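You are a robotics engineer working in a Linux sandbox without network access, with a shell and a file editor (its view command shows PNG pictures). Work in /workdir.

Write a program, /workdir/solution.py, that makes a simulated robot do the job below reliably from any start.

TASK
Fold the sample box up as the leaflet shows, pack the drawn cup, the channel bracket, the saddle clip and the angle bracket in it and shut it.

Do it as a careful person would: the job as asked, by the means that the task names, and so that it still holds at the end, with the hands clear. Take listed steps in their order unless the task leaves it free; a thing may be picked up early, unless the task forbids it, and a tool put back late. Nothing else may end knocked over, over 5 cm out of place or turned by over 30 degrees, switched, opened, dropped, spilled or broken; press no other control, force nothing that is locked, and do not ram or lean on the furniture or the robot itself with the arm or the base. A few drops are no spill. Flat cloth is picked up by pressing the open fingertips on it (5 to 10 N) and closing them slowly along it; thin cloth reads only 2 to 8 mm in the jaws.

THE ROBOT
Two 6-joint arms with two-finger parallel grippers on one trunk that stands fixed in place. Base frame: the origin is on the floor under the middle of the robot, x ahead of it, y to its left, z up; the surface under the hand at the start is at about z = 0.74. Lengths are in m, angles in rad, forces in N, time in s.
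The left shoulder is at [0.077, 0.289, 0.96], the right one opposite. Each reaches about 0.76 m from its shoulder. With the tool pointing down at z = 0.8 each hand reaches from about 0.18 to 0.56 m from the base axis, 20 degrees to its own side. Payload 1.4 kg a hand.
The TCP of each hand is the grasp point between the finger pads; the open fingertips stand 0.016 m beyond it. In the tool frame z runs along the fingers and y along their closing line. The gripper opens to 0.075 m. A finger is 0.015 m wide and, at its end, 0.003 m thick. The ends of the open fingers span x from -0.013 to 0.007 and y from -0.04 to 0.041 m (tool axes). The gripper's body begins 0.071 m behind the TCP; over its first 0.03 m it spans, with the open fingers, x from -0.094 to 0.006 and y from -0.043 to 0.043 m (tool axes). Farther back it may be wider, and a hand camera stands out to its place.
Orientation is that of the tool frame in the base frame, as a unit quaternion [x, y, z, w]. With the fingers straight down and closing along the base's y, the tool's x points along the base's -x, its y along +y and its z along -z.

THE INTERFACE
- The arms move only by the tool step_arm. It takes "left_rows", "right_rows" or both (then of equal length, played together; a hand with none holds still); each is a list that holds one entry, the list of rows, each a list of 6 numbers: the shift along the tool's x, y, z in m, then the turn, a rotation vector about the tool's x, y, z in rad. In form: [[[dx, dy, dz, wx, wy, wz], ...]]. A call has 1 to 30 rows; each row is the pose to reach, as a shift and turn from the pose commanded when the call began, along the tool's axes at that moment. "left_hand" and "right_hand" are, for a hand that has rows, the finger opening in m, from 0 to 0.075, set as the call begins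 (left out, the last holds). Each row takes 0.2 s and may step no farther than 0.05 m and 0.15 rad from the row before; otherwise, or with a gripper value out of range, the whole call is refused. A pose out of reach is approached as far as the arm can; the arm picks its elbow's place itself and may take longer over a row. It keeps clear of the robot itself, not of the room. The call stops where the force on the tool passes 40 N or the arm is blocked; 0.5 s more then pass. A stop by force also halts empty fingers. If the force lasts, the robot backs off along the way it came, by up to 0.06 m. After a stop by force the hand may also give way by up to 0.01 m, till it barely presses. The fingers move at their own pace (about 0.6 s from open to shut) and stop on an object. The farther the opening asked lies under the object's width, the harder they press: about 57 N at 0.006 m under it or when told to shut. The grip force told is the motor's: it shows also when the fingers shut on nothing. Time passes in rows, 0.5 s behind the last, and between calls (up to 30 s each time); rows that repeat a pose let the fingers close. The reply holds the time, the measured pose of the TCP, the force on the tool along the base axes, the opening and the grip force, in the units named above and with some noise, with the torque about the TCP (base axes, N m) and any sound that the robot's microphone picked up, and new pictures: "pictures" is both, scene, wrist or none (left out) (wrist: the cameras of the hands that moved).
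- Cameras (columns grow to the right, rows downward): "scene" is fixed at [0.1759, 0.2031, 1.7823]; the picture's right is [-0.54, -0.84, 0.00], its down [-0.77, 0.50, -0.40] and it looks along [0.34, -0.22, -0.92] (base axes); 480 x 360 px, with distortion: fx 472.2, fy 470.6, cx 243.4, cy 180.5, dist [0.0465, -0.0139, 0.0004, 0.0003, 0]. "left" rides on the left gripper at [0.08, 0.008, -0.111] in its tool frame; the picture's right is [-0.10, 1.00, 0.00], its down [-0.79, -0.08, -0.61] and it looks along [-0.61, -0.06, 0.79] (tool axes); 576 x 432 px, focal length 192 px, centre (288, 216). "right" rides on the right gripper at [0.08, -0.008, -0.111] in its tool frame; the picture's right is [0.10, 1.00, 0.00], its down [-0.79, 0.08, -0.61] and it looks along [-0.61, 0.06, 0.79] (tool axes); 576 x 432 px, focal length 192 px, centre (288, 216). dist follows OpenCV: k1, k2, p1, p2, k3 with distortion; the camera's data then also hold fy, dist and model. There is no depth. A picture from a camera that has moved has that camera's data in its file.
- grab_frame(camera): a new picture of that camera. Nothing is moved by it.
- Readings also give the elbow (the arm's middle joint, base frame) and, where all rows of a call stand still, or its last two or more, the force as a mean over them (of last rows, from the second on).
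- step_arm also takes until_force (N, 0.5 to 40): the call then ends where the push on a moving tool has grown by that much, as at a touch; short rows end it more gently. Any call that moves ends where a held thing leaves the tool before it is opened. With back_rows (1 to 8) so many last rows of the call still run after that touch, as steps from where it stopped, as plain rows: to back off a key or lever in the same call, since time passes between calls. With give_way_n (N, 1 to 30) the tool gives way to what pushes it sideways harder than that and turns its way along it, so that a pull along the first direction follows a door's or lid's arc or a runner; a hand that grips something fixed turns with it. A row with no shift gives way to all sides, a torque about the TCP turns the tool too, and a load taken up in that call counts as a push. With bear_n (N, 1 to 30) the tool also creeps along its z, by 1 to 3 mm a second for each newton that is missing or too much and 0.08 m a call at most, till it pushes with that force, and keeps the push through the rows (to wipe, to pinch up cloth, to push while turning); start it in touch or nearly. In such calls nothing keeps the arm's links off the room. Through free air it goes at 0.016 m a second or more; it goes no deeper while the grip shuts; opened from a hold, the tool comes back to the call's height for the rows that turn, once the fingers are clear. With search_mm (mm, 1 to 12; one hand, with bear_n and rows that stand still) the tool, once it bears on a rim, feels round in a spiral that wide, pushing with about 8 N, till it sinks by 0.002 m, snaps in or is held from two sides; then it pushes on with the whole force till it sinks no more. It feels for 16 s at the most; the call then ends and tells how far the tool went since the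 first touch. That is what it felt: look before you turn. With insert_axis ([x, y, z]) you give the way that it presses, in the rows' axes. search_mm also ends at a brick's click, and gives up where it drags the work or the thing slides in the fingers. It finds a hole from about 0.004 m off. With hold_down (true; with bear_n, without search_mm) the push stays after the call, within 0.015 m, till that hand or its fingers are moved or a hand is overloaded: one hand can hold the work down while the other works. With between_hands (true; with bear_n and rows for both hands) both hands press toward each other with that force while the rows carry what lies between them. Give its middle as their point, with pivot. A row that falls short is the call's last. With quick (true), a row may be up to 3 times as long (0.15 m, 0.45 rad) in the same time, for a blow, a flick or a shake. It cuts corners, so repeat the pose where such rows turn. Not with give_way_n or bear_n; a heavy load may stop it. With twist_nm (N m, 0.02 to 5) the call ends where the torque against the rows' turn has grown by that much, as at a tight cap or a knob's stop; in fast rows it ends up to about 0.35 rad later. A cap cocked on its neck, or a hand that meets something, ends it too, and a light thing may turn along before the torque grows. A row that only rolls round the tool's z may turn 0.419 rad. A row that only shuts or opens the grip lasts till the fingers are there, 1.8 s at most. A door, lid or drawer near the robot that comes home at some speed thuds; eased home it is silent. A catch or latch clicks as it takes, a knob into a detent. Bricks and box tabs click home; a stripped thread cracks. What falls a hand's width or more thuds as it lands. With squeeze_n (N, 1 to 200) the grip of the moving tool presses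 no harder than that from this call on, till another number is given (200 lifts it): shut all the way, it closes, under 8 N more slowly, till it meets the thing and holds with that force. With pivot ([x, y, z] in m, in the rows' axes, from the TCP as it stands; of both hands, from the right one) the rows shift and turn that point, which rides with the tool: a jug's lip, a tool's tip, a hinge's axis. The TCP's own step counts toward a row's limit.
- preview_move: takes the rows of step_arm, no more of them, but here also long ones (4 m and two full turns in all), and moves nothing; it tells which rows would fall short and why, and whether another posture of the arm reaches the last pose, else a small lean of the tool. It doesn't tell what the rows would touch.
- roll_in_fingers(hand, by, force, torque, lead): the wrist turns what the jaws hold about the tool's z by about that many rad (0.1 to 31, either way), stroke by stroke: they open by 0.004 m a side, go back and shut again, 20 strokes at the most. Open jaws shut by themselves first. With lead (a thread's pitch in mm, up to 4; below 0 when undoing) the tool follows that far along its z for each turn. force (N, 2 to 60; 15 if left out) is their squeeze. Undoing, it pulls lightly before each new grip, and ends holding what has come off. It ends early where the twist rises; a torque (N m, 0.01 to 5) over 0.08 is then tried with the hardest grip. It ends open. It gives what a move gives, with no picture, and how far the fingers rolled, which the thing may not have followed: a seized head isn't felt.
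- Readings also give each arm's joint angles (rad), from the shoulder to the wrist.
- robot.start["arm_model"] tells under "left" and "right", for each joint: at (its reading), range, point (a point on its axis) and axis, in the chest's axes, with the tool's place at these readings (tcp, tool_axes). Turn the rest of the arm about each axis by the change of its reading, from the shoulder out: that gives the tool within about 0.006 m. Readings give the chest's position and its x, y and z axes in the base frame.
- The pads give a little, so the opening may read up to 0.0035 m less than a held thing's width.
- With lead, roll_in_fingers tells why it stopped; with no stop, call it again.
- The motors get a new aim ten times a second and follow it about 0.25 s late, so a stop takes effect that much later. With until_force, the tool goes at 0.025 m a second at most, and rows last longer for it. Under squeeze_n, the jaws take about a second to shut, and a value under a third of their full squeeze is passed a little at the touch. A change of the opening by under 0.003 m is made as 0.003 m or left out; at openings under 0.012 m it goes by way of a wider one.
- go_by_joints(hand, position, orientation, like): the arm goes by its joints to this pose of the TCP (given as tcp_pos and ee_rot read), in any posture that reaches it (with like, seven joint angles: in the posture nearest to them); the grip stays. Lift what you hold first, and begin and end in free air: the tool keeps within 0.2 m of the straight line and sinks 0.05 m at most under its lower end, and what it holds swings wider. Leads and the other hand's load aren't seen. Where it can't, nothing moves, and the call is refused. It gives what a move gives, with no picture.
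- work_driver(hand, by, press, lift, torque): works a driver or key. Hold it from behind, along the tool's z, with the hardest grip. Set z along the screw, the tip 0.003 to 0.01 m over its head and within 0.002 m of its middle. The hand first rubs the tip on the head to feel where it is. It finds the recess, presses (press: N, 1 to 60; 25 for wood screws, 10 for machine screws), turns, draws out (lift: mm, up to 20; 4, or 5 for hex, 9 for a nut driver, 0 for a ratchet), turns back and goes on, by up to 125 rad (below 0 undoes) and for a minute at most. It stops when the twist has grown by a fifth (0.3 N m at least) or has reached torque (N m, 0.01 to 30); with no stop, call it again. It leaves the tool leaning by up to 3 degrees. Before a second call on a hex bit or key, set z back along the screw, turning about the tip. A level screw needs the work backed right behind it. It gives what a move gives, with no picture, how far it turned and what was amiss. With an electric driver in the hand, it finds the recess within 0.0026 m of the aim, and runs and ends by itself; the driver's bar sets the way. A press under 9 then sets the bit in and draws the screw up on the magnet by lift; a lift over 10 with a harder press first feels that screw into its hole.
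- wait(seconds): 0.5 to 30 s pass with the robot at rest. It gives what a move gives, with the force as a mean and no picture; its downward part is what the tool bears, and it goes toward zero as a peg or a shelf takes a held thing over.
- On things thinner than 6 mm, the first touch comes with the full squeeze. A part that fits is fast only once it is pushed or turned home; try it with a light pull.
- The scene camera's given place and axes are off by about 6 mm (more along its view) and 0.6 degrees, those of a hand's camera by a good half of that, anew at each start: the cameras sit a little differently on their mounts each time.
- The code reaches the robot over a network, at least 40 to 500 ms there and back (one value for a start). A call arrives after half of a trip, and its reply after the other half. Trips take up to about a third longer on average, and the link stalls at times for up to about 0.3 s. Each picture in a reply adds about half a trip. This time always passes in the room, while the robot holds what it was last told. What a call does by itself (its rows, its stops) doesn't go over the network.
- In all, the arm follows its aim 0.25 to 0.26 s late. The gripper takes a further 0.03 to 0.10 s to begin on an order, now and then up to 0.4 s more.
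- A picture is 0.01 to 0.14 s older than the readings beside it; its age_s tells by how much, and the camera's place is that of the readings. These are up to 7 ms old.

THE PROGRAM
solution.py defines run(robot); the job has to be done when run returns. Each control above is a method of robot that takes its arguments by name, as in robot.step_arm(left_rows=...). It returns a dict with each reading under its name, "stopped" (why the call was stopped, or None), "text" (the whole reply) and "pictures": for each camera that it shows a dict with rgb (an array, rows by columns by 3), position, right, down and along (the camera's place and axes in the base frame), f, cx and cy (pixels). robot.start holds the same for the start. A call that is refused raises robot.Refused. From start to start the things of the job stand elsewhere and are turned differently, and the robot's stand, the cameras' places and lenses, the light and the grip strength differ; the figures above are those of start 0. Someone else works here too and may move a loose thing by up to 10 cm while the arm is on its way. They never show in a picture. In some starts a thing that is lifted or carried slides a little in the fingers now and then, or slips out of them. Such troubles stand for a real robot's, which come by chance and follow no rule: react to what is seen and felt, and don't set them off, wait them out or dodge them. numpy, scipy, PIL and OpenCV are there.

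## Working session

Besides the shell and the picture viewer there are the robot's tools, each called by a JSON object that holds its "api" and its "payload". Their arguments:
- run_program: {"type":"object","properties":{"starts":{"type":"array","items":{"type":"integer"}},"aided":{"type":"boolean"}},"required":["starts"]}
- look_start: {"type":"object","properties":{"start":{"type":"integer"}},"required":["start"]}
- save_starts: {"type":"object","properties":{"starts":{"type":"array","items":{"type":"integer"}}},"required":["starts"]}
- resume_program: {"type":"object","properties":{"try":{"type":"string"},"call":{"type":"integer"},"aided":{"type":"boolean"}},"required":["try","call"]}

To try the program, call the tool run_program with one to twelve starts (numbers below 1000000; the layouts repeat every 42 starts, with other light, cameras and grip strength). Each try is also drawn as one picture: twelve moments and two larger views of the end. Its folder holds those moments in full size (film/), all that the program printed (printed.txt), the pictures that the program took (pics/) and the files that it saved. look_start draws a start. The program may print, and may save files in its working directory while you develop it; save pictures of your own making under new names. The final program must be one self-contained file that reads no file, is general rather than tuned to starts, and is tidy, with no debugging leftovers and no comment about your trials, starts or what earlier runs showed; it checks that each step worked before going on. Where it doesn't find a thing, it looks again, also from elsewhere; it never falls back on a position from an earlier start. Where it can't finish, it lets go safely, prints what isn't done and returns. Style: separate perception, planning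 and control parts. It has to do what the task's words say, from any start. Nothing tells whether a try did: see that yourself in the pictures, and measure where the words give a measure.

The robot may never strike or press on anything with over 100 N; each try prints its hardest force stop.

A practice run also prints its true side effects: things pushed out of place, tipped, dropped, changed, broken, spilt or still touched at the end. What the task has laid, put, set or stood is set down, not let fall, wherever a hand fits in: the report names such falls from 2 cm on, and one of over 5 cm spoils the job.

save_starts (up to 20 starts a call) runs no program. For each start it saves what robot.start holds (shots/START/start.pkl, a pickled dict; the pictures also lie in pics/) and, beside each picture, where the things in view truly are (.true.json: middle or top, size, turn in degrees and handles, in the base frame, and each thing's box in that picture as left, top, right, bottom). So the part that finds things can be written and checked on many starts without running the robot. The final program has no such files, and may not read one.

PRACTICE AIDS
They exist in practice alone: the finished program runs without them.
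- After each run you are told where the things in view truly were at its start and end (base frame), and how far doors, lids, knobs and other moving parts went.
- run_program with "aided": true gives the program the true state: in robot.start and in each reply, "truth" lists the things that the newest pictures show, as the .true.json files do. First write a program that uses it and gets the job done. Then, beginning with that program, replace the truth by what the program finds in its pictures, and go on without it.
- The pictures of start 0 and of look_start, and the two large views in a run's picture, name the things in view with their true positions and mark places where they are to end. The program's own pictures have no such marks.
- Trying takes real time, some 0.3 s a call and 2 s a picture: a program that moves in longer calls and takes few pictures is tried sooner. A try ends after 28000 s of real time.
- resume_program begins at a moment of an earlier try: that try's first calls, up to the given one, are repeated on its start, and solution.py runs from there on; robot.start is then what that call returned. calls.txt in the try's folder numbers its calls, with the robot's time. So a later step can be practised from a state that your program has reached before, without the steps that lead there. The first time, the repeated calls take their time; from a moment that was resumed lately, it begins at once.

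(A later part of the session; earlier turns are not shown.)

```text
truly, parts that move: sample box left side turns from 90 (shut) to 0 (open) degrees: 0 at the start, 0 to 0.2 on the way, 0.2 at the end; sample box left back ear turns from 90 (shut) to 0 (open) degrees: 0 at the start, 0 to 0.3 on the way, 0.3 at the end; sample box left front ear turns from 90 (shut) to 0 (open) degrees: -0 at the start, -0 to 0.1 on the way, 0.1 at the end; sample box lid flap turns from 90 (shut) to 0 (open) degrees: 0 at the start, 0 to 0.3 on the way, 0.2 at the end; sample box left lid wing turns from 90 (shut) to 0 (open) degrees: 0 at the start, 0 to 0.3 on the way, 0.2 at the end; sample box back wall turns from 90 (shut) to 0 (open) degrees: -0 at the start, -0.1 to 0.2 on the way, -0 at the end; sample box front wall turns from 90 (shut) to 0 (open) degrees: -0 at the start, -0 to 0.1 on the way, 0.1 at the end; sample box wall top turns from 90 (shut) to 0 (open) degrees: -0 at the start, -0.2 to -0 on the way, -0.1 at the end
Trying to fold up the sides: stopped in row 19 (right hand): the arm was blocked; the commanded pose is now the measured one
Trying to fold up the sides: stopped in row 19 (right hand): the arm was blocked; the commanded pose is now the measured one

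start 6: the program ran to its end; ended at 1494 s after 846 calls; force stops 1, the hardest at 40 N; side effects: none; picture: runs/062_start6/film.png
truly, at the start (base frame, m): sample box middle [0.461, 0.151, 0.741], turned 171.0 degrees; drawn cup middle [0.374, -0.275, 0.749], turned -31.0 degrees; sample box inside top [0.461, 0.15, 0.743], turned 171.0 degrees; channel bracket middle [0.622, -0.192, 0.749], turned -22.0 degrees; saddle clip middle [0.364, 0.365, 0.749], turned -74.0 degrees; angle bracket middle [0.561, 0.384, 0.749], turned -179.0 degrees; sample box right lid wing middle [0.327, -0.043, 0.741], turned to 0.0 degrees (shut 90.0, open 0.0); sample box lid flap middle [0.412, -0.152, 0.741], turned to 0.0 degrees (shut 90.0, open 0.0); sample box lid middle [0.428, -0.055, 0.741], turned to 0.0 degrees (shut 90.0, open 0.0); sample box right front ear middle [0.367, 0.275, 0.741], turned to -0.0 degrees (shut 90.0, open 0.0); sample box right side middle [0.35, 0.169, 0.741], turned to 0.0 degrees (shut 90.0, open 0.0); sample box right back ear middle [0.333, 0.064, 0.741], turned to 0.0 degrees (shut 90.0, open 0.0); sample box back wall middle [0.444, 0.045, 0.741], turned to -0.0 degrees (shut 90.0, open 0.0); sample box front wall middle [0.478, 0.257, 0.741], turned to -0.0 degrees (shut 90.0, open 0.0); sample box left lid wing middle [0.528, -0.075, 0.741], turned to 0.0 degrees (shut 90.0, open 0.0); sample box wall top middle [0.483, 0.286, 0.741], turned to -0.0 degrees (shut 90.0, open 0.0)
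truly, at the end (base frame, m): sample box middle [0.399, 0.029, 0.741], turned 179.0 degrees; sample box inside top [0.399, 0.027, 0.743], turned 179.0 degrees; sample box wall top middle [0.4, 0.107, 0.792], turned to 91.9 degrees (shut 90.0, open 0.0); sample box front wall middle [0.4, 0.11, 0.767], turned to 89.4 degrees (shut 90.0, open 0.0); sample box inner wall middle [0.4, 0.103, 0.767], turned to 87.3 degrees (shut 90.0, open 0.0); sample box lid flap middle [0.4, 0.1, 0.765], turned to 87.4 degrees (shut 90.0, open 0.0); sample box right back ear middle [0.339, -0.049, 0.767], turned to 89.6 degrees (shut 90.0, open 0.0); sample box back wall middle [0.397, -0.053, 0.767], turned to 89.7 degrees (shut 90.0, open 0.0); sample box right side middle [0.312, 0.03, 0.767], turned to 89.5 degrees (shut 90.0, open 0.0); sample box right lid wing middle [0.317, 0.027, 0.769], turned to 90.3 degrees (shut 90.0, open 0.0); sample box lid middle [0.398, 0.023, 0.789], turned to 92.7 degrees (shut 90.0, open 0.0)
truly, parts that move: sample box right lid wing turns from 90 (shut) to 0 (open) degrees: 0 at the start, 0 to 166.9 on the way, 90.3 at the end; sample box lid flap turns from 90 (shut) to 0 (open) degrees: 0 at the start, 0 to 113.4 on the way, 87.4 at the end; sample box lid turns from 90 (shut) to 0 (open) degrees: 0 at the start, -1.2 to 92.7 on the way, 92.7 at the end; sample box right front ear turns from 90 (shut) to 0 (open) degrees: -0 at the start, -22.9 to 152.3 on the way, 89.6 at the end; sample box right side turns from 90 (shut) to 0 (open) degrees: 0 at the start, 0 to 144.6 on the way, 89.5 at the end; sample box right back ear turns from 90 (shut) to 0 (open) degrees: 0 at the start, -22.8 to 162.2 on the way, 89.6 at the end; sample box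 back wall turns from 90 (shut) to 0 (open) degrees: -0 at the start, -1 to 90.6 on the way, 89.7 at the end; sample box front wall turns from 90 (shut) to 0 (open) degrees: -0 at the start, -0.3 to 91.9 on the way, 89.4 at the end
Trying to fold up the sides: stopped in row 19 (left hand): the arm was blocked; the commanded pose is now the measured one
Trying to turn in the front ears: stopped in row 2 (right hand): the force on the tool passed its limit at 40 N (the readings are from after the stop); the commanded pose is now the measured one
Trying to fold the wings and the flap: stopped in row 19 (right hand): the arm was blocked (hand on something outside); the commanded pose is now the measured one
The box is folded, packed and shut.

start 8: the program ran to its end; ended at 430 s after 197 calls; force stops 1, the hardest at 40 N; side effects: none; picture: runs/062_start8/film.png
truly, at the start (base frame, m): sample box middle [0.418, -0.041, 0.741], turned 167.0 degrees; drawn cup middle [0.557, -0.312, 0.749], turned 65.0 degrees; sample box inside top [0.418, -0.042, 0.743], turned 167.0 degrees; channel bracket middle [0.703, -0.278, 0.749], turned 11.0 degrees; saddle clip middle [0.514, 0.25, 0.749], turned -132.0 degrees; angle bracket middle [0.422, 0.339, 0.749], turned -130.0 degrees; sample box right front ear middle [0.333, 0.089, 0.741], turned to -0.0 degrees (shut 90.0, open 0.0); sample box right side middle [0.309, -0.016, 0.741], turned to 0.0 degrees (shut 90.0, open 0.0); sample box wall top middle [0.448, 0.092, 0.741], turned to -0.0 degrees (shut 90.0, open 0.0); sample box front wall middle [0.442, 0.064, 0.741], turned to -0.0 degrees (shut 90.0, open 0.0); sample box inner wall middle [0.455, 0.12, 0.741], turned to -0.0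 degrees (shut 90.0, open 0.0); sample box lid flap middle [0.351, -0.34, 0.741], turned to 0.0 degrees (shut 90.0, open 0.0); sample box right back ear middle [0.286, -0.12, 0.741], turned to 0.0 degrees (shut 90.0, open 0.0); sample box left front ear middle [0.551, 0.039, 0.741], turned to -0.0 degrees (shut 90.0, open 0.0); sample box back wall middle [0.395, -0.145, 0.741], turned to -0.0 degrees (shut 90.0, open 0.0); sample box left side middle [0.528, -0.066, 0.741], turned to 0.0 degrees (shut 90.0, open 0.0)
truly, at the end (base frame, m): sample box middle [0.379, 0.049, 0.742], turned 180.0 degrees; drawn cup middle [0.448, -0.435, 0.749], turned 65.0 degrees; sample box inside top [0.378, 0.047, 0.743], turned 180.0 degrees; channel bracket middle [0.35, -0.455, 0.749], turned 10.0 degrees; saddle clip middle [0.344, 0.474, 0.749], turned -133.0 degrees; angle bracket middle [0.423, 0.412, 0.749], turned -129.0 degrees; sample box lid flap middle [0.377, -0.258, 0.742], turned to 0.3 degrees (shut 90.0, open 0.0); sample box inner wall middle [0.379, 0.213, 0.742], turned to 0.1 degrees (shut 90.0, open 0.0); sample box wall top middle [0.379, 0.185, 0.742], turned to -0.1 degrees (shut 90.0, open 0.0); sample box right front ear middle [0.267, 0.157, 0.742], turned to 0.2 degrees (shut 90.0, open 0.0); sample box right lid wing middle [0.276, -0.163, 0.742], turned to 0.4 degrees (shut 90.0, open 0.0); sample box front wall middle [0.379, 0.156, 0.742], turned to 0.0 degrees (shut 90.0, open 0.0); sample box lid middle [0.377, -0.16, 0.741], turned to 0.0 degrees (shut 90.0, open 0.0); sample box left front ear middle [0.49, 0.156, 0.748], turned to 0.2 degrees (shut 90.0, open 0.0); sample box left lid wing middle [0.479, -0.164, 0.742], turned to 0.4 degrees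 (shut 90.0, open 0.0); sample box right back ear middle [0.266, -0.057, 0.742], turned to 0.2 degrees (shut 90.0, open 0.0)
truly, parts that move: sample box right front ear turns from 90 (shut) to 0 (open) degrees: -0 at the start, -0 to 0.3 on the way, 0.2 at the end; sample box right side turns from 90 (shut) to 0 (open) degrees: 0 at the start, 0 to 0.2 on the way, 0.2 at the end; sample box wall top turns from 90 (shut) to 0 (open) degrees: -0 at the start, -0.2 to -0 on the way, -0.1 at the end; sample box front wall turns from 90 (shut) to 0 (open) degrees: -0 at the start, -0 to 0.1 on the way, 0 at the end; sample box inner wall turns from 90 (shut) to 0 (open) degrees: -0 at the start, -0 to 0.2 on the way, 0.1 at the end; sample box lid flap turns from 90 (shut) to 0 (open) degrees: 0 at the start, -0.1 to 0.4 on the way, 0.3 at the end; sample box right back ear turns from 90 (shut) to 0 (open) degrees: 0 at the start, 0 to 0.2 on the way, 0.2 at the end; sample box left front ear turns from 90 (shut) to 0 (open) degrees: -0 at the start, -0 to 0.2 on the way, 0.2 at the end
Trying to fold up the sides: stopped in row 13 (left hand): the force on the tool passed its limit at 40 N (the readings are from after the stop); the commanded pose is now the measured one
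Trying to fold up the sides: stopped in row 19 (left hand): the arm was blocked; the commanded pose is now the measured one

start 13: the program ran to its end; ended at 1661 s after 821 calls; force stops 0; side effects: none; picture: runs/062_start13/film.png
truly, at the start (base frame, m): sample box middle [0.506, 0.025, 0.741], turned 133.0 degrees; drawn cup middle [0.427, -0.311, 0.749], turned -153.0 degrees; sample box inside top [0.505, 0.023, 0.743], turned 133.0 degrees; channel bracket middle [0.599, -0.311, 0.749], turned -137.0 degrees; saddle clip middle [0.401, 0.219, 0.749], turned 162.0 degrees; angle bracket middle [0.516, 0.359, 0.749], turned 76.0 degrees; sample box right back ear middle [0.351, 0.033, 0.741], turned to 0.0 degrees (shut 90.0, open 0.0); sample box right side middle [0.429, 0.106, 0.741], turned to 0.0 degrees (shut 90.0, open 0.0); sample box right lid wing middle [0.281, -0.046, 0.741], turned to 0.0 degrees (shut 90.0, open 0.0); sample box right front ear middle [0.508, 0.18, 0.741], turned to -0.0 degrees (shut 90.0, open 0.0); sample box back wall middle [0.428, -0.049, 0.741], turned to -0.0 degrees (shut 90.0, open 0.0); sample box lid flap middle [0.282, -0.185, 0.741], turned to 0.0 degrees (shut 90.0, open 0.0); sample box lid middle [0.353, -0.118, 0.741], turned to -0.0 degrees (shut 90.0, open 0.0); sample box front wall middle [0.584, 0.098, 0.741], turned to -0.0 degrees (shut 90.0, open 0.0); sample box left lid wing middle [0.42, -0.195, 0.741], turned to 0.0 degrees (shut 90.0, open 0.0); sample box wall top middle [0.605, 0.118, 0.741], turned to -0.0 degrees (shut 90.0, open 0.0)
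truly, at the end (base frame, m): sample box middle [0.111, 0.391, 0.092], turned 28.0 degrees; drawn cup middle [0.428, -0.013, 0.749], turned -19.0 degrees; sample box inside top [0.112, 0.389, 0.092], turned 28.0 degrees; channel bracket middle [0.358, -0.014, 0.749], turned -2.0 degrees; saddle clip middle [0.429, 0.051, 0.749], turned -48.0 degrees; angle bracket middle [0.357, 0.05, 0.749], turned 135.0 degrees
truly, parts that move: sample box right back ear turns from 90 (shut) to 0 (open) degrees: 0 at the start, -12.7 to 161.3 on the way, 94 at the end; sample box right side turns from 90 (shut) to 0 (open) degrees: 0 at the start, 0 to 140.8 on the way, 89.2 at the end; sample box right lid wing turns from 90 (shut) to 0 (open) degrees: 0 at the start, 0 to 168.3 on the way, 90.6 at the end; sample box right front ear turns from 90 (shut) to 0 (open) degrees: -0 at the start, -12.8 to 151.1 on the way, 89.6 at the end; sample box back wall turns from 90 (shut) to 0 (open) degrees: -0 at the start, -1.1 to 43.2 on the way, 41.3 at the end; sample box lid flap turns from 90 (shut) to 0 (open) degrees: 0 at the start, 0 to 110.3 on the way, 63.1 at the end; sample box lid turns from 90 (shut) to 0 (open) degrees: -0 at the start, -1.4 to 18.6 on the way, 6.7 at the end; sample box front wall turns from 90 (shut) to 0 (open) degrees: -0 at the start, -0.3 to 91.5 on the way, 89.4 at the end
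Trying to fold up the sides: stopped in row 19 (left hand): the arm was blocked; the commanded pose is now the measured one
Trying to roll and lock the front wall: the finger slips off the edge of the card
Trying to fold the wings and the flap: stopped in row 19 (right hand): the arm was blocked (hand on something outside); the commanded pose is now the measured one
Trying to shut the lid: the box does not look as it should
Trying to shut the lid: the box does not look as it should

start 16: the program ran to its end; ended at 1253 s after 583 calls; force stops 0; side effects: none; picture: runs/062_start16/film.png
truly, at the start (base frame, m): sample box middle [0.454, -0.006, 0.741], turned -19.0 degrees; drawn cup middle [0.5, -0.422, 0.749], turned -174.0 degrees; sample box inside top [0.455, -0.004, 0.743], turned -19.0 degrees; channel bracket middle [0.759, -0.227, 0.749], turned 162.0 degrees; saddle clip middle [0.362, 0.239, 0.749], turned 50.0 degrees; angle bracket middle [0.706, 0.214, 0.749], turned 105.0 degrees; sample box left back ear middle [0.382, 0.131, 0.741], turned to 0.0 degrees (shut 90.0, open 0.0); sample box left lid wing middle [0.425, 0.228, 0.741], turned to 0.0 degrees (shut 90.0, open 0.0); sample box left front ear middle [0.314, -0.072, 0.741], turned to -0.0 degrees (shut 90.0, open 0.0); sample box left side middle [0.348, 0.03, 0.741], turned to 0.0 degrees (shut 90.0, open 0.0); sample box inner wall middle [0.402, -0.162, 0.741], turned to -0.0 degrees (shut 90.0, open 0.0); sample box wall top middle [0.411, -0.135, 0.741], turned to -0.0 degrees (shut 90.0, open 0.0); sample box back wall middle [0.488, 0.096, 0.741], turned to -0.0 degrees (shut 90.0, open 0.0); sample box front wall middle [0.42, -0.107, 0.741],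 turned to -0.0 degrees (shut 90.0, open 0.0); sample box lid middle [0.521, 0.193, 0.741], turned to 0.0 degrees (shut 90.0, open 0.0); sample box lid flap middle [0.552, 0.285, 0.741], turned to 0.0 degrees (shut 90.0, open 0.0)
truly, at the end (base frame, m): sample box middle [0.382, -0.054, 0.741], turned -2.0 degrees; drawn cup middle [0.5, -0.422, 0.749], turned -174.0 degrees; sample box inside top [0.382, -0.052, 0.743], turned -2.0 degrees; channel bracket middle [0.397, -0.431, 0.749], turned 101.0 degrees; saddle clip middle [0.396, 0.397, 0.749], turned 49.0 degrees; angle bracket middle [0.416, 0.493, 0.749], turned 106.0 degrees; sample box lid flap middle [0.391, 0.253, 0.742], turned to 0.0 degrees (shut 90.0, open 0.0); sample box left lid wing middle [0.286, 0.161, 0.742], turned to 0.2 degrees (shut 90.0, open 0.0); sample box wall top middle [0.38, -0.132, 0.793], turned to 85.0 degrees (shut 90.0, open 0.0); sample box left front ear middle [0.323, -0.131, 0.767], turned to 89.6 degrees (shut 90.0, open 0.0); sample box lid middle [0.388, 0.155, 0.741], turned to -0.0 degrees (shut 90.0, open 0.0); sample box front wall middle [0.38, -0.136, 0.767], turned to 89.5 degrees (shut 90.0, open 0.0); sample box inner wall middle [0.38, -0.129, 0.768], turned to 94.1 degrees (shut 90.0, open 0.0); sample box right front ear middle [0.438, -0.134, 0.767], turned to 89.6 degrees (shut 90.0, open 0.0); sample box right lid wing middle [0.49, 0.156, 0.742], turned to 0.1 degrees (shut 90.0, open 0.0); sample box left back ear middle [0.298, 0.055, 0.767], turned to -1.7 degrees (shut 90.0, open 0.0)
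truly, parts that move: sample box left back ear turns from 90 (shut) to 0 (open) degrees: 0 at the start, -15.2 to 0 on the way, -1.7 at the end; sample box left lid wing turns from 90 (shut) to 0 (open) degrees: 0 at the start, 0 to 0.4 on the way, 0.2 at the end; sample box left front ear turns from 90 (shut) to 0 (open) degrees: -0 at the start, -15.2 to 151 on the way, 89.6 at the end; sample box left side turns from 90 (shut) to 0 (open) degrees: 0 at the start, 0 to 141.9 on the way, 89 at the end; sample box inner wall turns from 90 (shut) to 0 (open) degrees: -0 at the start, -0.8 to 108.9 on the way, 94.1 at the end; sample box wall top turns from 90 (shut) to 0 (open) degrees: -0 at the start, -0.1 to 98.4 on the way, 85 at the end; sample box back wall turns from 90 (shut) to 0 (open) degrees: -0 at the start, -0.3 to 0.5 on the way, 0 at the end; sample box front wall turns from 90 (shut) to 0 (open) degrees: -0 at the start, -0.3 to 92.3 on the way, 89.5 at the end
Trying to roll and lock the front wall: the finger slips off the edge of the card
Trying to roll and lock the front wall: the inner wall does not go down

start 21: the program ran to its end; ended at 484 s after 204 calls; force stops 0; side effects: none; picture: runs/062_start21/film.png
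truly, at the start (base frame, m): sample box middle [0.318, -0.004, 0.741], turned 14.0 degrees; drawn cup middle [0.397, -0.306, 0.749], turned -85.0 degrees; sample box inside top [0.318, -0.002, 0.743], turned 14.0 degrees; channel bracket middle [0.307, -0.263, 0.749], turned -3.0 degrees; saddle clip middle [0.276, 0.425, 0.749], turned 88.0 degrees; angle bracket middle [0.195, 0.457, 0.749], turned 139.0 degrees; sample box left side middle [0.209, -0.031, 0.741], turned to 0.0 degrees (shut 90.0, open 0.0); sample box front wall middle [0.344, -0.108, 0.741], turned to -0.0 degrees (shut 90.0, open 0.0); sample box left front ear middle [0.236, -0.135, 0.741], turned to -0.0 degrees (shut 90.0, open 0.0); sample box wall top middle [0.352, -0.136, 0.741], turned to -0.0 degrees (shut 90.0, open 0.0); sample box inner wall middle [0.359, -0.163, 0.741], turned to -0.0 degrees (shut 90.0, open 0.0); sample box back wall middle [0.291, 0.1, 0.741], turned to -0.0 degrees (shut 90.0, open 0.0); sample box left back ear middle [0.183, 0.072, 0.741], turned to 0.0 degrees (shut 90.0, open 0.0); sample box right side middle [0.427, 0.024, 0.741], turned to 0.0 degrees (shut 90.0, open 0.0); sample box right front ear middle [0.453, -0.08, 0.741], turned to -0.0 degrees (shut 90.0, open 0.0); sample box lid middle [0.266, 0.199, 0.741], turned to 0.0 degrees (shut 90.0, open 0.0)
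truly, at the end (base frame, m): sample box middle [0.318, -0.004, 0.741], turned 14.0 degrees; drawn cup middle [0.397, -0.306, 0.749], turned -85.0 degrees; sample box inside top [0.318, -0.002, 0.743], turned 14.0 degrees; channel bracket middle [0.307, -0.263, 0.749], turned -3.0 degrees; saddle clip middle [0.276, 0.425, 0.749], turned 88.0 degrees; angle bracket middle [0.195, 0.457, 0.749], turned 139.0 degrees; sample box lid flap middle [0.242, 0.294, 0.741], turned to 0.0 degrees (shut 90.0, open 0.0); sample box right lid wing middle [0.364, 0.227, 0.741], turned to 0.0 degrees (shut 90.0, open 0.0); sample box lid middle [0.266, 0.199, 0.741], turned to 0.0 degrees (shut 90.0, open 0.0); sample box inner wall middle [0.359, -0.163, 0.741], turned to -0.0 degrees (shut 90.0, open 0.0); sample box wall top middle [0.352, -0.136, 0.741], turned to -0.0 degrees (shut 90.0, open 0.0); sample box left lid wing middle [0.167, 0.177, 0.741], turned to 0.0 degrees (shut 90.0, open 0.0); sample box left front ear middle [0.236, -0.135, 0.741], turned to -0.0 degrees (shut 90.0, open 0.0); sample box front wall middle [0.344, -0.108, 0.741], turned to -0.0 degrees (shut 90.0, open 0.0); sample box right back ear middle [0.4, 0.128, 0.741], turned to 0.0 degrees (shut 90.0, open 0.0); sample box back wall middle [0.291, 0.1, 0.741], turned to -0.0 degrees (shut 90.0, open 0.0)
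truly, parts that move: sample box left side turns from 90 (shut) to 0 (open) degrees: 0 at the start, 0 to 0 on the way, 0 at the end; sample box front wall turns from 90 (shut) to 0 (open) degrees: -0 at the start, -0 to -0 on the way, -0 at the end; sample box left front ear turns from 90 (shut) to 0 (open) degrees: -0 at the start, -0 to -0 on the way, -0 at the end; sample box wall top turns from 90 (shut) to 0 (open) degrees: -0 at the start, -0 to -0 on the way, -0 at the end; sample box inner wall turns from 90 (shut) to 0 (open) degrees: -0 at the start, -0 to -0 on the way, -0 at the end; sample box back wall turns from 90 (shut) to 0 (open) degrees: -0 at the start, -0 to -0 on the way, -0 at the end; sample box left back ear turns from 90 (shut) to 0 (open) degrees: 0 at the start, 0 to 0 on the way, 0 at the end; sample box right side turns from 90 (shut) to 0 (open) degrees: 0 at the start, 0 to 0 on the way, 0 at the end
Trying to make room: the angle bracket is not to be found
Trying to make room: the angle bracket is not to be found

start 26: the program ran to its end; ended at 272 s after 144 calls; force stops 0; side effects: none; picture: runs/062_start26/film.png
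truly, at the start (base frame, m): sample box middle [0.497, -0.02, 0.741], turned -5.0 degrees; drawn cup middle [0.75, -0.249, 0.749], turned 161.0 degrees; sample box inside top [0.497, -0.018, 0.743], turned -5.0 degrees; channel bracket middle [0.559, -0.299, 0.749], turned -158.0 degrees; saddle clip middle [0.648, 0.365, 0.749], turned 42.0 degrees; angle bracket middle [0.416, 0.321, 0.749], turned 168.0 degrees; sample box lid flap middle [0.522, 0.286, 0.741], turned to 0.0 degrees (shut 90.0, open 0.0); sample box left lid wing middle [0.413, 0.2, 0.741], turned to 0.0 degrees (shut 90.0, open 0.0); sample box inner wall middle [0.484, -0.184, 0.741], turned to -0.0 degrees (shut 90.0, open 0.0); sample box lid middle [0.514, 0.188, 0.741], turned to 0.0 degrees (shut 90.0, open 0.0)
truly, at the end (base frame, m): sample box middle [0.497, -0.02, 0.741], turned -5.0 degrees; drawn cup middle [0.759, -0.246, 0.749], turned 171.0 degrees; sample box inside top [0.497, -0.018, 0.743], turned -5.0 degrees; channel bracket middle [0.446, -0.422, 0.749], turned 173.0 degrees; saddle clip middle [0.446, 0.49, 0.749], turned 43.0 degrees; angle bracket middle [0.442, 0.394, 0.749], turned 167.0 degrees; sample box left lid wing middle [0.413, 0.2, 0.741], turned to 0.0 degrees (shut 90.0, open 0.0); sample box lid flap middle [0.522, 0.286, 0.741], turned to 0.0 degrees (shut 90.0, open 0.0); sample box inner wall middle [0.484, -0.184, 0.741], turned to -0.0 degrees (shut 90.0, open 0.0); sample box lid middle [0.514, 0.188, 0.741], turned to 0.0 degrees (shut 90.0, open 0.0); sample box left front ear middle [0.377, -0.118, 0.741], turned to -0.0 degrees (shut 90.0, open 0.0); sample box wall top middle [0.486, -0.156, 0.741], turned to -0.0 degrees (shut 90.0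, open 0.0); sample box left back ear middle [0.394, 0.095, 0.741], turned to 0.0 degrees (shut 90.0, open 0.0); sample box front wall middle [0.488, -0.127, 0.741], turned to -0.0 degrees (shut 90.0, open 0.0); sample box back wall middle [0.506, 0.087, 0.741], turned to -0.0 degrees (shut 90.0, open 0.0); sample box right lid wing middle [0.616, 0.183, 0.741], turned to 0.0 degrees (shut 90.0, open 0.0)
truly, parts that move: sample box lid flap turns from 90 (shut) to 0 (open) degrees: 0 at the start, 0 to 0 on the way, 0 at the end; sample box left lid wing turns from 90 (shut) to 0 (open) degrees: 0 at the start, 0 to 0 on the way, 0 at the end; sample box inner wall turns from 90 (shut) to 0 (open) degrees: -0 at the start, -0 to -0 on the way, -0 at the end; sample box lid turns from 90 (shut) to 0 (open) degrees: 0 at the start, 0 to 0 on the way, 0 at the end; sample box left back ear turns from 90 (shut) to 0 (open) degrees: 0 at the start, 0 to 0 on the way, 0 at the end; sample box back wall turns from 90 (shut) to 0 (open) degrees: -0 at the start, -0 to -0 on the way, -0 at the end; sample box right lid wing turns from 90 (shut) to 0 (open) degrees: 0 at the start, 0 to 0 on the way, 0 at the end; sample box left front ear turns from 90 (shut) to 0 (open) degrees: -0 at the start, -0 to -0 on the way, -0 at the end
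Trying to make room: a part cannot be moved aside
Trying to make room: a part cannot be moved aside
```

```bash
cd /workdir; ls; wc -l src/*.py; ls runs | tail -20
```

```text
dev
mk.sh
pics
runs
shots
solution.py
src
start0
tmp
    67 src/s0_head.py
   107 src/s1_arm.py
   157 src/s2_box.py
    69 src/s2b_parts.py
   123 src/s3_view.py
   172 src/s4_boxfit.py
   136 src/s5_partfind.py
    36 src/s6_eyes.py
   184 src/s7_control.py
   247 src/s8_plan.py
   397 src/s9a_moves.py
   459 src/s9b_job.py
  2154 total
056_start26
056_start40
056_start8
057_start40
058_start40
059_start40
060_start40
061_start40
062_start0
062_start1
062_start13
062_start16
062_start2
062_start21
062_start26
062_start3
062_start4
062_start5
062_start6
062_start8
```

```bash
cd /workdir; cat src/s9b_job.py
```

```text
# ======================================================================================== the job

# Where a closed hand holds the box down: place, the fingers' way, the camera's side and the force, all in the box's axes.
HOLDS = {'base': ((-13, 40, 3), (0.1, -0.85, -1), (-1, 0, 0), (0, 0, -28)),
         'back of the base': ((-11, 69, 3), (0.28, -0.8, -1), (-1, -0.15, 0), (0, 0, -28)),
         'lid': ((-13, 150, 3), (0.27, 0.92, -1), (-1, -0.13, 0), (0, 0, -25)),
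         'lid further out': ((-13, 166, 3), (0.27, 0.85, -1), (-1, -0.13, 0), (0, 0, -25)),
         'rim': ((-20, -76, 54), (0.2, 1.0, -1), (-1, 0.6, 0), (0, 0, -20)),
         'rim, leaning back': ((35, -76, 55), (0.2, 1.5, -1), (-1, 0, 0), (0, 4, -18))}
FRONT_FOLDS = {('front',): np.r_[0:70:3, 78, 84, 90], ('rim', 'inner'): np.r_[0:70:3.7, 80, 90]}
LID_FOLDS = {('back',): np.arange(0, 97, 6), ('lid',): np.arange(-6, 97, 6)}


class Job:
    """The steps. Each first looks how things stand, does what is left to do, and ends only when it has seen the result."""

    def __init__(self, robot):
        self.calibration = Calibration()
        self.rig = Rig(robot, self.calibration)
        self.eyes, self.room, self.arms = Eyes(self.rig), Room(), list(self.rig.arms.values())
        self.holds, self.standing = {}, set()

    def steps(self):
        return [('find the blank and the parts', self.survey), ('make room', self.make_room),
                ('fold up the sides', self.fold_sides), ('turn in the front ears', self.fold_front_ears),
                ('roll and lock the front wall', self.fold_front), ('turn in the back ears', self.fold_back_ears),
                ('fold the wings and the flap', self.fold_lid_edges), ('raise the back wall', self.raise_back),
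                ('pack the parts', self.pack), ('shut the lid', self.shut)]

    def work(self):
        steps = self.steps()
        while steps and self.attempt(*steps[0]):
            steps.pop(0)
        self.let_go()
        print('Not done: ' + ', '.join(title for title, _ in steps) + '.' if steps else 'The box is folded, packed and shut.')

    def attempt(self, title, step):
        for _ in range(5):
            try:
                step()
                return True
            except (Trouble, self.rig.robot.Refused) as trouble:
                print(f'Trying to {title}: {trouble}')
                self.let_go()
        return False

    @property
    def box(self):
        return self.room.box

    @property
    def lid_arm(self):
        return self.rig.arms['left' if self.box.mirror > 0 else 'right']

    @property
    def front_arm(self):
        return self.lid_arm.other

    # ---- moving about

    def travel(self, arm, p, R, gap=None, point=TIP, load=None):
        if self.holds.pop(arm.hand, None):
            arm.rise(0.02)
        arm.use_point(point)
        arm.wobble = np.zeros(6)
        arm.move(*route(arm, p, R, self.room, arm.opening if gap is None else max(arm.opening, gap), load), gap=gap)
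        arm.anchor()

    def rest(self, *arms):
        for arm in sorted(arms, key=lambda arm: -SIDE[arm.hand] * arm.goal[0][1]):
            p, R = rest_pose(arm.hand)
            if np.linalg.norm(arm.goal[0] - p) > 0.001:
                self.travel(arm, p, R)

    def let_go(self):
        """Opens the fingers a little, backs both hands off the work and takes them aside."""
        self.holds.clear()
        for _ in range(3):
            try:
                for arm in sorted(self.arms, key=lambda arm: -arm.goal[0][2]):
                    arm.use_point(TIP)
                    p, R = arm.pose()
                    arm.move((p, R), gap=min(FULL_GAP, arm.opening + 0.01), squeeze_n=200, hold=2)
                    arm.move((p + np.clip(TABLE + 0.2 - p[2], 0, 0.07) * unit(UP - R[:, 2]), R), step=0.015)
                self.rest(*self.arms)
                return
            except (Stopped, self.rig.robot.Refused):
                continue

    def hold(self, arm, name):
        """Holds the box down with this arm, having taken the other one aside."""
        place, z, x, force = HOLDS[name]
        if self.holds.get(arm.hand) == name:
            return
        self.rest(arm.other)
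        self.approach(arm, lambda box: (box.at(*place) + 0.04 * UP, box.tool(z, x)), gap=0.0)
        arm.move(gap=0.0, squeeze_n=200)
        press(arm, self.box.at(*place), self.box.tool(z, x), self.box.way(*force))
        self.holds[arm.hand] = name

    # ---- looking at the box

    def look(self, arm, *searches):
        """Updates the box, and the arm's place against it, from that arm's camera; searches for it if it has been moved.

        Gives the share of the outline that was seen where it was expected.
        """
        views = [self.eyes.view(arm.hand)]
        box = track_box(views, self.box, self.calibration, searches)
        quality, amount = box_quality(views, box)
        if quality < 0.6 or amount < 25:
            views += [self.eyes.view(camera) for camera in ('scene', arm.other.hand) if camera not in self.holds]
            moved = search_box(views, box, 0.14, box.yaw + rad(np.arange(-45, 46, 3)))
            box = max((track_box(views, guess, self.calibration, searches) for guess in (self.box, moved)), key=lambda guess: box_score(views, guess))
            box = track_box(views, box, self.calibration, searches)
            if max(box_quality(seen, box)[0] for seen in (views, views[:1])) < 0.45:
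                raise Trouble('the box does not look as it should')
        sought = {name: box.folds[name] for ranges in searches for names in ranges for name in names}
        self.room.move_box(self.box.changed(box.middle, box.yaw, sought))
        arm.wobble = views[0].wobble
        return quality

    def approach(self, arm, pose_for, *searches, gap=None, point=TIP):
        """Goes to a pose that depends on the box and looks from there; follows if the box is elsewhere."""
        for _ in range(3):
            before = self.box
            self.travel(arm, *pose_for(before), gap, point)
            self.look(arm, *searches)
            if np.linalg.norm(self.box.middle - before.middle) < 0.015:
                return
            if self.holds:
                raise Trouble('the box has slipped')
        raise Trouble('the box does not stay in its place')

    def survey(self):
        """Finds the blank, calibrates arms and cameras on it, and maps the table and the parts."""
        self.rest(*self.arms)
        self.calibration.values[:] = 0
        views = [self.eyes.view(camera) for camera in ('scene', *SIDE)]
        box = search_box(views, Box((0.42, 0), 0, 1), 0.3, rad(np.arange(-180, 180, 5)))
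        if np.cos(box.yaw) < 0:
            box = Box(box.middle, wrap(box.yaw + np.pi), -1)
        kept = []
        for arm in self.arms:
            for p, R in survey_poses(arm.hand, box):
                if arm.slack(p, R) > -0.1:
                    self.travel(arm, p, R)
                    views.append(self.eyes.view(arm.hand))
                    if register(views[-1], box, self.calibration):
                        kept.append(views[-1])
                        box = fit_box(kept, box, self.calibration, (3, 3), shift=0.03, wobble=0.002, calibrate=True)
            self.rest(arm)
        views.append(self.eyes.view('scene'))
        kept += [view for view in (views[0], views[-1]) if register(view, box, self.calibration)]
        if min(sum(view.camera == hand for view in kept) for hand in SIDE) < 5:
            raise Trouble('the blank is not seen well enough')
        box = fit_box(kept, box, self.calibration, (3, 3, 3), shift=0.03, wobble=0.002, calibrate=True)
        if max(abs(view.wobble).max() for view in kept) > 0.012:
            raise Trouble('the blank has moved while it was measured')
        for view in views:
            self.calibration.place(view)
        table = Table(views, box)
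        self.room.table, self.room.box = table, box
        self.room.parts = find_parts(views, SHAPES, likely_places(views, table))

    def bring_box(self, work):
        """Takes the box to the station for a stage of the work, unless it is there: by a wall if one stands."""
        arm = self.front_arm
        for _ in range(10):
            goal = station(self.box, self.room.table, work)
            if np.linalg.norm(goal.middle - self.box.middle) < 0.009 and abs(self.box.yaw) < rad(3) and not snag(self.box, self.room.table, work):
                return
            wall = next((name for name in ('front', 'far side') if name in self.standing), None)
            if wall:
                self.rest(arm.other)
                self.approach(arm, lambda box: wall_pose(box, wall, 60), gap=0.035)
                slide(arm, self.box, wall, goal)
                self.room.move_box(self.box.towards(goal, 1))
            else:
                strokes, after = plan_drag(arm, self.lid_arm, self.room, goal)
                for dragger, (start, _, R) in strokes.items():
                    self.travel(dragger, start + 0.03 * UP, R, 0.0)
                drag(self.rig, strokes)
                self.room.move_box(after)
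            self.look(arm)
        raise Trouble('the box does not come to its place')

    # ---- parts

    def note_parts(self, views, near=None):
        """Updates the parts that the views show, near a place or anywhere. Gives their names."""
        places = [self.room.on_floor(place) for place in likely_places(views, self.room.table, near, 0.13) + ([] if near is None else [near])]
        known = self.room.parts
        names = [name for name in SHAPES if near is None or name not in known or np.linalg.norm(known[name].middle - near) < 0.2]
        found = find_parts(views, names, places, 0.45)
        known.update(found)
        return set(found)

    def search_parts(self):
        """Looks over the whole table for parts."""
        views = []
        for arm in self.arms:
            self.rest(arm.other)
            for x, y in ((0.26, 0.5), (0.45, 0.55), (0.62, 0.4), (0.6, 0.15), (0.3, 0.15)):
                self.travel(arm, *next(viewpoints(arm.hand, np.array([x, y * SIDE[arm.hand], TABLE]))))
                views.append(self.eyes.view(arm.hand))
        self.rest(*self.arms)
        self.note_parts(views + [self.eyes.view('scene')])

    def locate(self, name):
        """Makes sure where a part is by a close look; searches the table if it is not about where it was."""
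        for _ in range(3):
            if name in self.room.parts:
                place = self.room.parts[name].middle
                arm = min(self.arms, key=lambda arm: np.linalg.norm(place - shoulder(arm.hand)))
                self.rest(arm.other)
                for p, R in viewpoints(arm.hand, place):
                    self.travel(arm, p, R)
                    if name in self.note_parts([self.eyes.view(arm.hand)], place):
                        return
                del self.room.parts[name]
            self.search_parts()
        raise Trouble(f'the {name} is not to be found')

    def work_area(self):
        return swept_area(self.box, [station(self.box, self.room.table, work) for work in STATIONS])

    def park_places(self, name):
        area = self.work_area()
        return lambda arm: parking_places(arm, self.room.parts[name], self.room, area)

    def carry(self, name, places_for):
        """Takes a part to one of some places. Tells whether there was a way; the room then has the part where it was last seen."""
        for _ in range(5):
            plan = plan_carry(self.room.parts[name], self.arms, self.room, places_for)
            if plan is None:
                return False
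            grip, target = plan
            arm, (p, R) = grip.arm, grip.pose(grip.part, 0.035)
            if np.linalg.norm(arm.goal[0] - p) < 0.02 and np.linalg.norm(turn_between(arm.goal[1], R)) < 0.35 and _ > 0:
                break
            self.rest(arm.other)
            self.travel(arm, p, R, grip.gap)
            if name not in self.note_parts([self.eyes.view(arm.hand)], grip.part.middle):
                self.locate(name)
        if not take(grip):
            self.locate(name)
            return True
        del self.room.parts[name]
        try:
            self.travel(arm, *grip.pose(target, 0.02), load=grip.load())
            set_down(grip, target)
        except Stopped:
            self.room.parts[name] = Part(name, self.room.on_floor(arm.pose()[0]), 0)
            raise
        self.room.parts[name] = target
        self.travel(arm, *grip.pose(target, 0.07))
        if name not in self.note_parts([self.eyes.view(arm.hand)], target.middle):
            self.locate(name)
        return True

    def in_the_way(self, part):
        """Whether a part lies where the box has to go, or too far off to be taken from above."""
        return from_shoulder(part.middle) > 0.48 or np.linalg.norm(self.work_area() - part.middle[:2], axis=1).min() < 0.052

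    def make_room(self):
        for name in SHAPES:
            if name not in self.room.parts or self.room.parts[name].match < 0.55:
                self.locate(name)
        for _ in range(12):
            waiting = sorted(filter(self.in_the_way, self.room.parts.values()), key=lambda part: part.middle[0])
            if not waiting:
                return
            if not any(self.carry(part.name, self.park_places(part.name)) for part in waiting):
                break
        raise Trouble('a part cannot be moved aside')

    def pack(self):
        self.rest(*self.arms)
        for name in sorted(SHAPES, key=lambda name: name not in self.room.parts):
            for _ in range(6):
                if name not in self.room.parts:
                    self.locate(name)
                if well_packed(self.box, self.room.parts[name]):
                    break
                if not (self.carry(name, lambda arm: packing_places(arm, self.room.parts[name], self.room)) or self.carry(name, self.park_places(name))):
                    raise Trouble(f'there is no grip on the {name}')
            else:
                raise Trouble(f'the {name} does not get into the box')

    # ---- folds

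    def expect(self, folds):
        self.room.box = self.box.changed(folds=folds)

    def look_at_panel(self, arm, name):
        """Gives the fold of a side, a wing or the flap. A low one shows best from within, a standing one from above."""
        for _ in range(2):
            low = self.box.folds[name] < 40
            ears = [{(panel.name,): np.arange(-60, 100, 4)} for panel in PANELS if panel.parent == name and not low]
            self.approach(arm, lambda box: (Crease(box, name).at(-30 if low else 20, 0, 75), Crease(box, name).tool(0)),
                          {(name,): np.arange(0, 60 if low else 125, 4)}, *ears, gap=0.06)
            if low == (self.box.folds[name] < 40):
                break
        return self.box.folds[name]

    def start_panel(self, arm, name, behind):
        if self.box.folds[name] < 40 and self.look_at_panel(arm, name) < 8:
            self.expect({name: 12})
            loosen(arm, Crease(self.box, name), (16, 24), behind)

    def fold_up(self, arm, name, enough, top):
        """Pushes a started panel over until it stays at about the given fold at least."""
        for pushes in range(4):
            angle = self.look_at_panel(arm, name)
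            if angle >= enough - 2 * max(pushes - 1, 0):
                self.standing.add(name)
                return
            if pushes and angle < 8:
                break
            top = min(top + (angle > 50) * (3 + enough - angle), 170)
            self.expect({name: enough + 5})
            push_over(arm, Crease(self.box, name), max(angle, 12), top)
        raise Trouble(f'the {name} does not stay up')

    def fold_sides(self):
        for name, work, top in (('far side', 'far side', 151), ('near side', 'walls', 145)):
            if name not in self.standing:
                self.bring_box(work)
                self.hold(self.lid_arm, 'back of the base')
                self.start_panel(self.front_arm, name, 16)
                self.fold_up(self.front_arm, name, 81, top)

    def fold_ear(self, arm, name, enough, top):
        """Turns an ear in until it stays square: one that sticks out would jam the wall that comes up behind it."""
        side = name.split()[0] + ' side'
        for turns in range(4):
            self.approach(arm, lambda box: ear_pose(box, name, 45, height=51, turn=ear_range(arm, box.changed(folds={name: 0}), name, top)[0] + 30),
                          {(side,): np.arange(66, 110, 4)}, {(name,): np.arange(-60, 125, 3)}, gap=0.04)
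            box = self.box
            if box.folds[name] >= enough - 2 * max(turns - 1, 0):
                return
            top = min(top + (box.folds[name] > 70) * (3 + enough - box.folds[name]), 166)
            self.expect({name: enough + 3})
            turn_ear(arm, box, name, top)
        raise Trouble(f'the {name} does not stay in')

    def fold_front_ears(self):
        self.bring_box('walls')
        self.hold(self.lid_arm, 'back of the base')
        for end in ENDS:
            self.fold_ear(self.front_arm, end + ' front ear', 84, 152)

    def fold_front(self):
        arm, clicks, pressed = self.front_arm, self.rig.clicks, 0
        self.bring_box('walls')
        self.hold(self.lid_arm, 'base')
        for _ in range(9):
            self.approach(arm, lambda box: (box.at(-8, -135 + 0.5 * box.folds['front'], 75 + 0.4 * box.folds['front']), Crease(box, 'front').tool(0)), FRONT_FOLDS)
            box = self.box
            wall, bend = box.folds['front'], box.folds['rim'] + box.folds['inner']
            if wall > 78 and bend > 150:
                self.expect({name: 90 for name in ('front', 'rim', 'inner', 'near side', 'far side', 'near front ear', 'far front ear')})
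                if self.rig.clicks > clicks + 1 or pressed > 1:
                    self.standing.add('front')
                    return
                press_rim(arm, box)
                pressed += 1
            elif wall > 35 and bend > 35:
                self.expect({'front': 75, 'rim': 70, 'inner': 70})
                roll_over(arm, box)
            elif wall + bend > 22 and wall > 7:
                self.expect({'front': 52, 'rim': 30, 'inner': 20})
                FrontLift(arm, box, 0.032).crease_rim()
            else:
                if 2 * wall + bend < 10:
                    loosen(arm, Crease(box, 'inner'), (22, 31), 18)
                    box = box.changed(folds={'front': 0, 'rim': 3, 'inner': 9})
                self.expect({'front': 15, 'rim': 8, 'inner': 12})
                FrontLift(arm, box, 0.014).begin()
        raise Trouble('the front wall does not lock')

    def fold_back_ears(self):
        self.bring_box('back ears')
        self.hold(self.front_arm, 'rim')
        for end in ENDS:
            self.fold_ear(self.lid_arm, end + ' back ear', 88, 160)

    def fold_lid_edges(self):
        self.bring_box('lid')
        self.rest(self.front_arm)
        for name in ('far wing', 'flap', 'near wing'):
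            self.start_panel(self.lid_arm, name, 18)
        for name, holder, enough, top in (('near wing', 'lid', 93, 164), ('far wing', 'lid', 93, 164), ('flap', 'lid further out', 58, 113)):
            if name not in self.standing:
                self.hold(self.front_arm, holder)
                self.fold_up(self.lid_arm, name, enough, top)

    def look_at_lid(self):
        self.approach(self.lid_arm, lambda box: wing_pose(box, min(lid_slope(box), 70), 85), LID_FOLDS, gap=0.035)

    def sweep_lid(self, last):
        """Raises the lid, first by its wing if it lies too low for a finger, and leaves the hand bearing on it."""
        arm = self.lid_arm
        for _ in range(3):
            if lid_slope(self.box) > 15:
                p, R = sweep_pose(self.box, *sweep_folds(self.box, last)[0])
                self.travel(arm, p + self.box.way(0, 0.018, 0.06), R, 0.07, Crease(self.box, 'back').fingertip(0.07, outer=True))
                sweep(arm, self.box, last)
                return
            lift_by_wing(arm, self.box)
            self.expect({'back': 22, 'lid': 2})
            self.look_at_lid()
        self.expect({end + ' back ear': 80 for end in ENDS})
        raise Trouble('the lid does not come up')

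    def raise_back(self):
        if min(self.box.folds[end + ' back ear'] for end in ENDS) < 82:
            self.fold_back_ears()
        self.bring_box('shut')
        self.hold(self.front_arm, 'rim, leaning back')
        self.look_at_lid()
        self.sweep_lid(20)
        self.rig.wait(6)
        ease_back(self.lid_arm, self.box, 20)
        self.look(self.lid_arm, LID_FOLDS)
        if self.box.folds['back'] < 20:
            raise Trouble('the back wall does not stay raised')

    def shut(self):
        arm, backing = self.front_arm, self.lid_arm
        if lid_slope(self.box) < 75:
            self.bring_box('shut')
        self.hold(arm, 'rim, leaning back')
        self.look_at_lid()
        if self.box.is_shut:
            return
        self.sweep_lid(46)
        self.expect({'back': 88, 'lid': 46})
        self.look(backing, {('back',): np.arange(76, 95, 3), ('lid',): np.arange(30, 66, 3)})
        straddle(backing, self.box)
        self.expect({'back': 90, 'lid': 60})
        point = Crease(self.box, 'back').fingertip(0.06, outer=True)
        self.holds.clear()
        p, R, _ = arm.goal
        arm.move((p, R), (p + self.box.way(0, -0.005, 0.008), R), (p + self.box.way(0, -0.07, 0.025), R), step=0.015)
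        self.approach(arm, lambda box: tuck_pose(box, 52, 138, 0, height=45)[:2], {('lid',): np.arange(36, 76, 3)}, gap=0.06, point=point)
        tuck_in(arm, backing, self.box)
        self.expect({'back': 90, 'lid': 90, 'flap': 88, 'near wing': 92, 'far wing': 92})
        self.rest(backing)
        self.rig.wait(10)
        if self.look(arm) < 0.88:
            self.look(arm, LID_FOLDS, {('flap',): np.arange(-20, 100, 6)})
        if not self.box.is_shut:
            raise Trouble('the lid has not stayed shut')


def run(robot):
    Job(robot).work()
```

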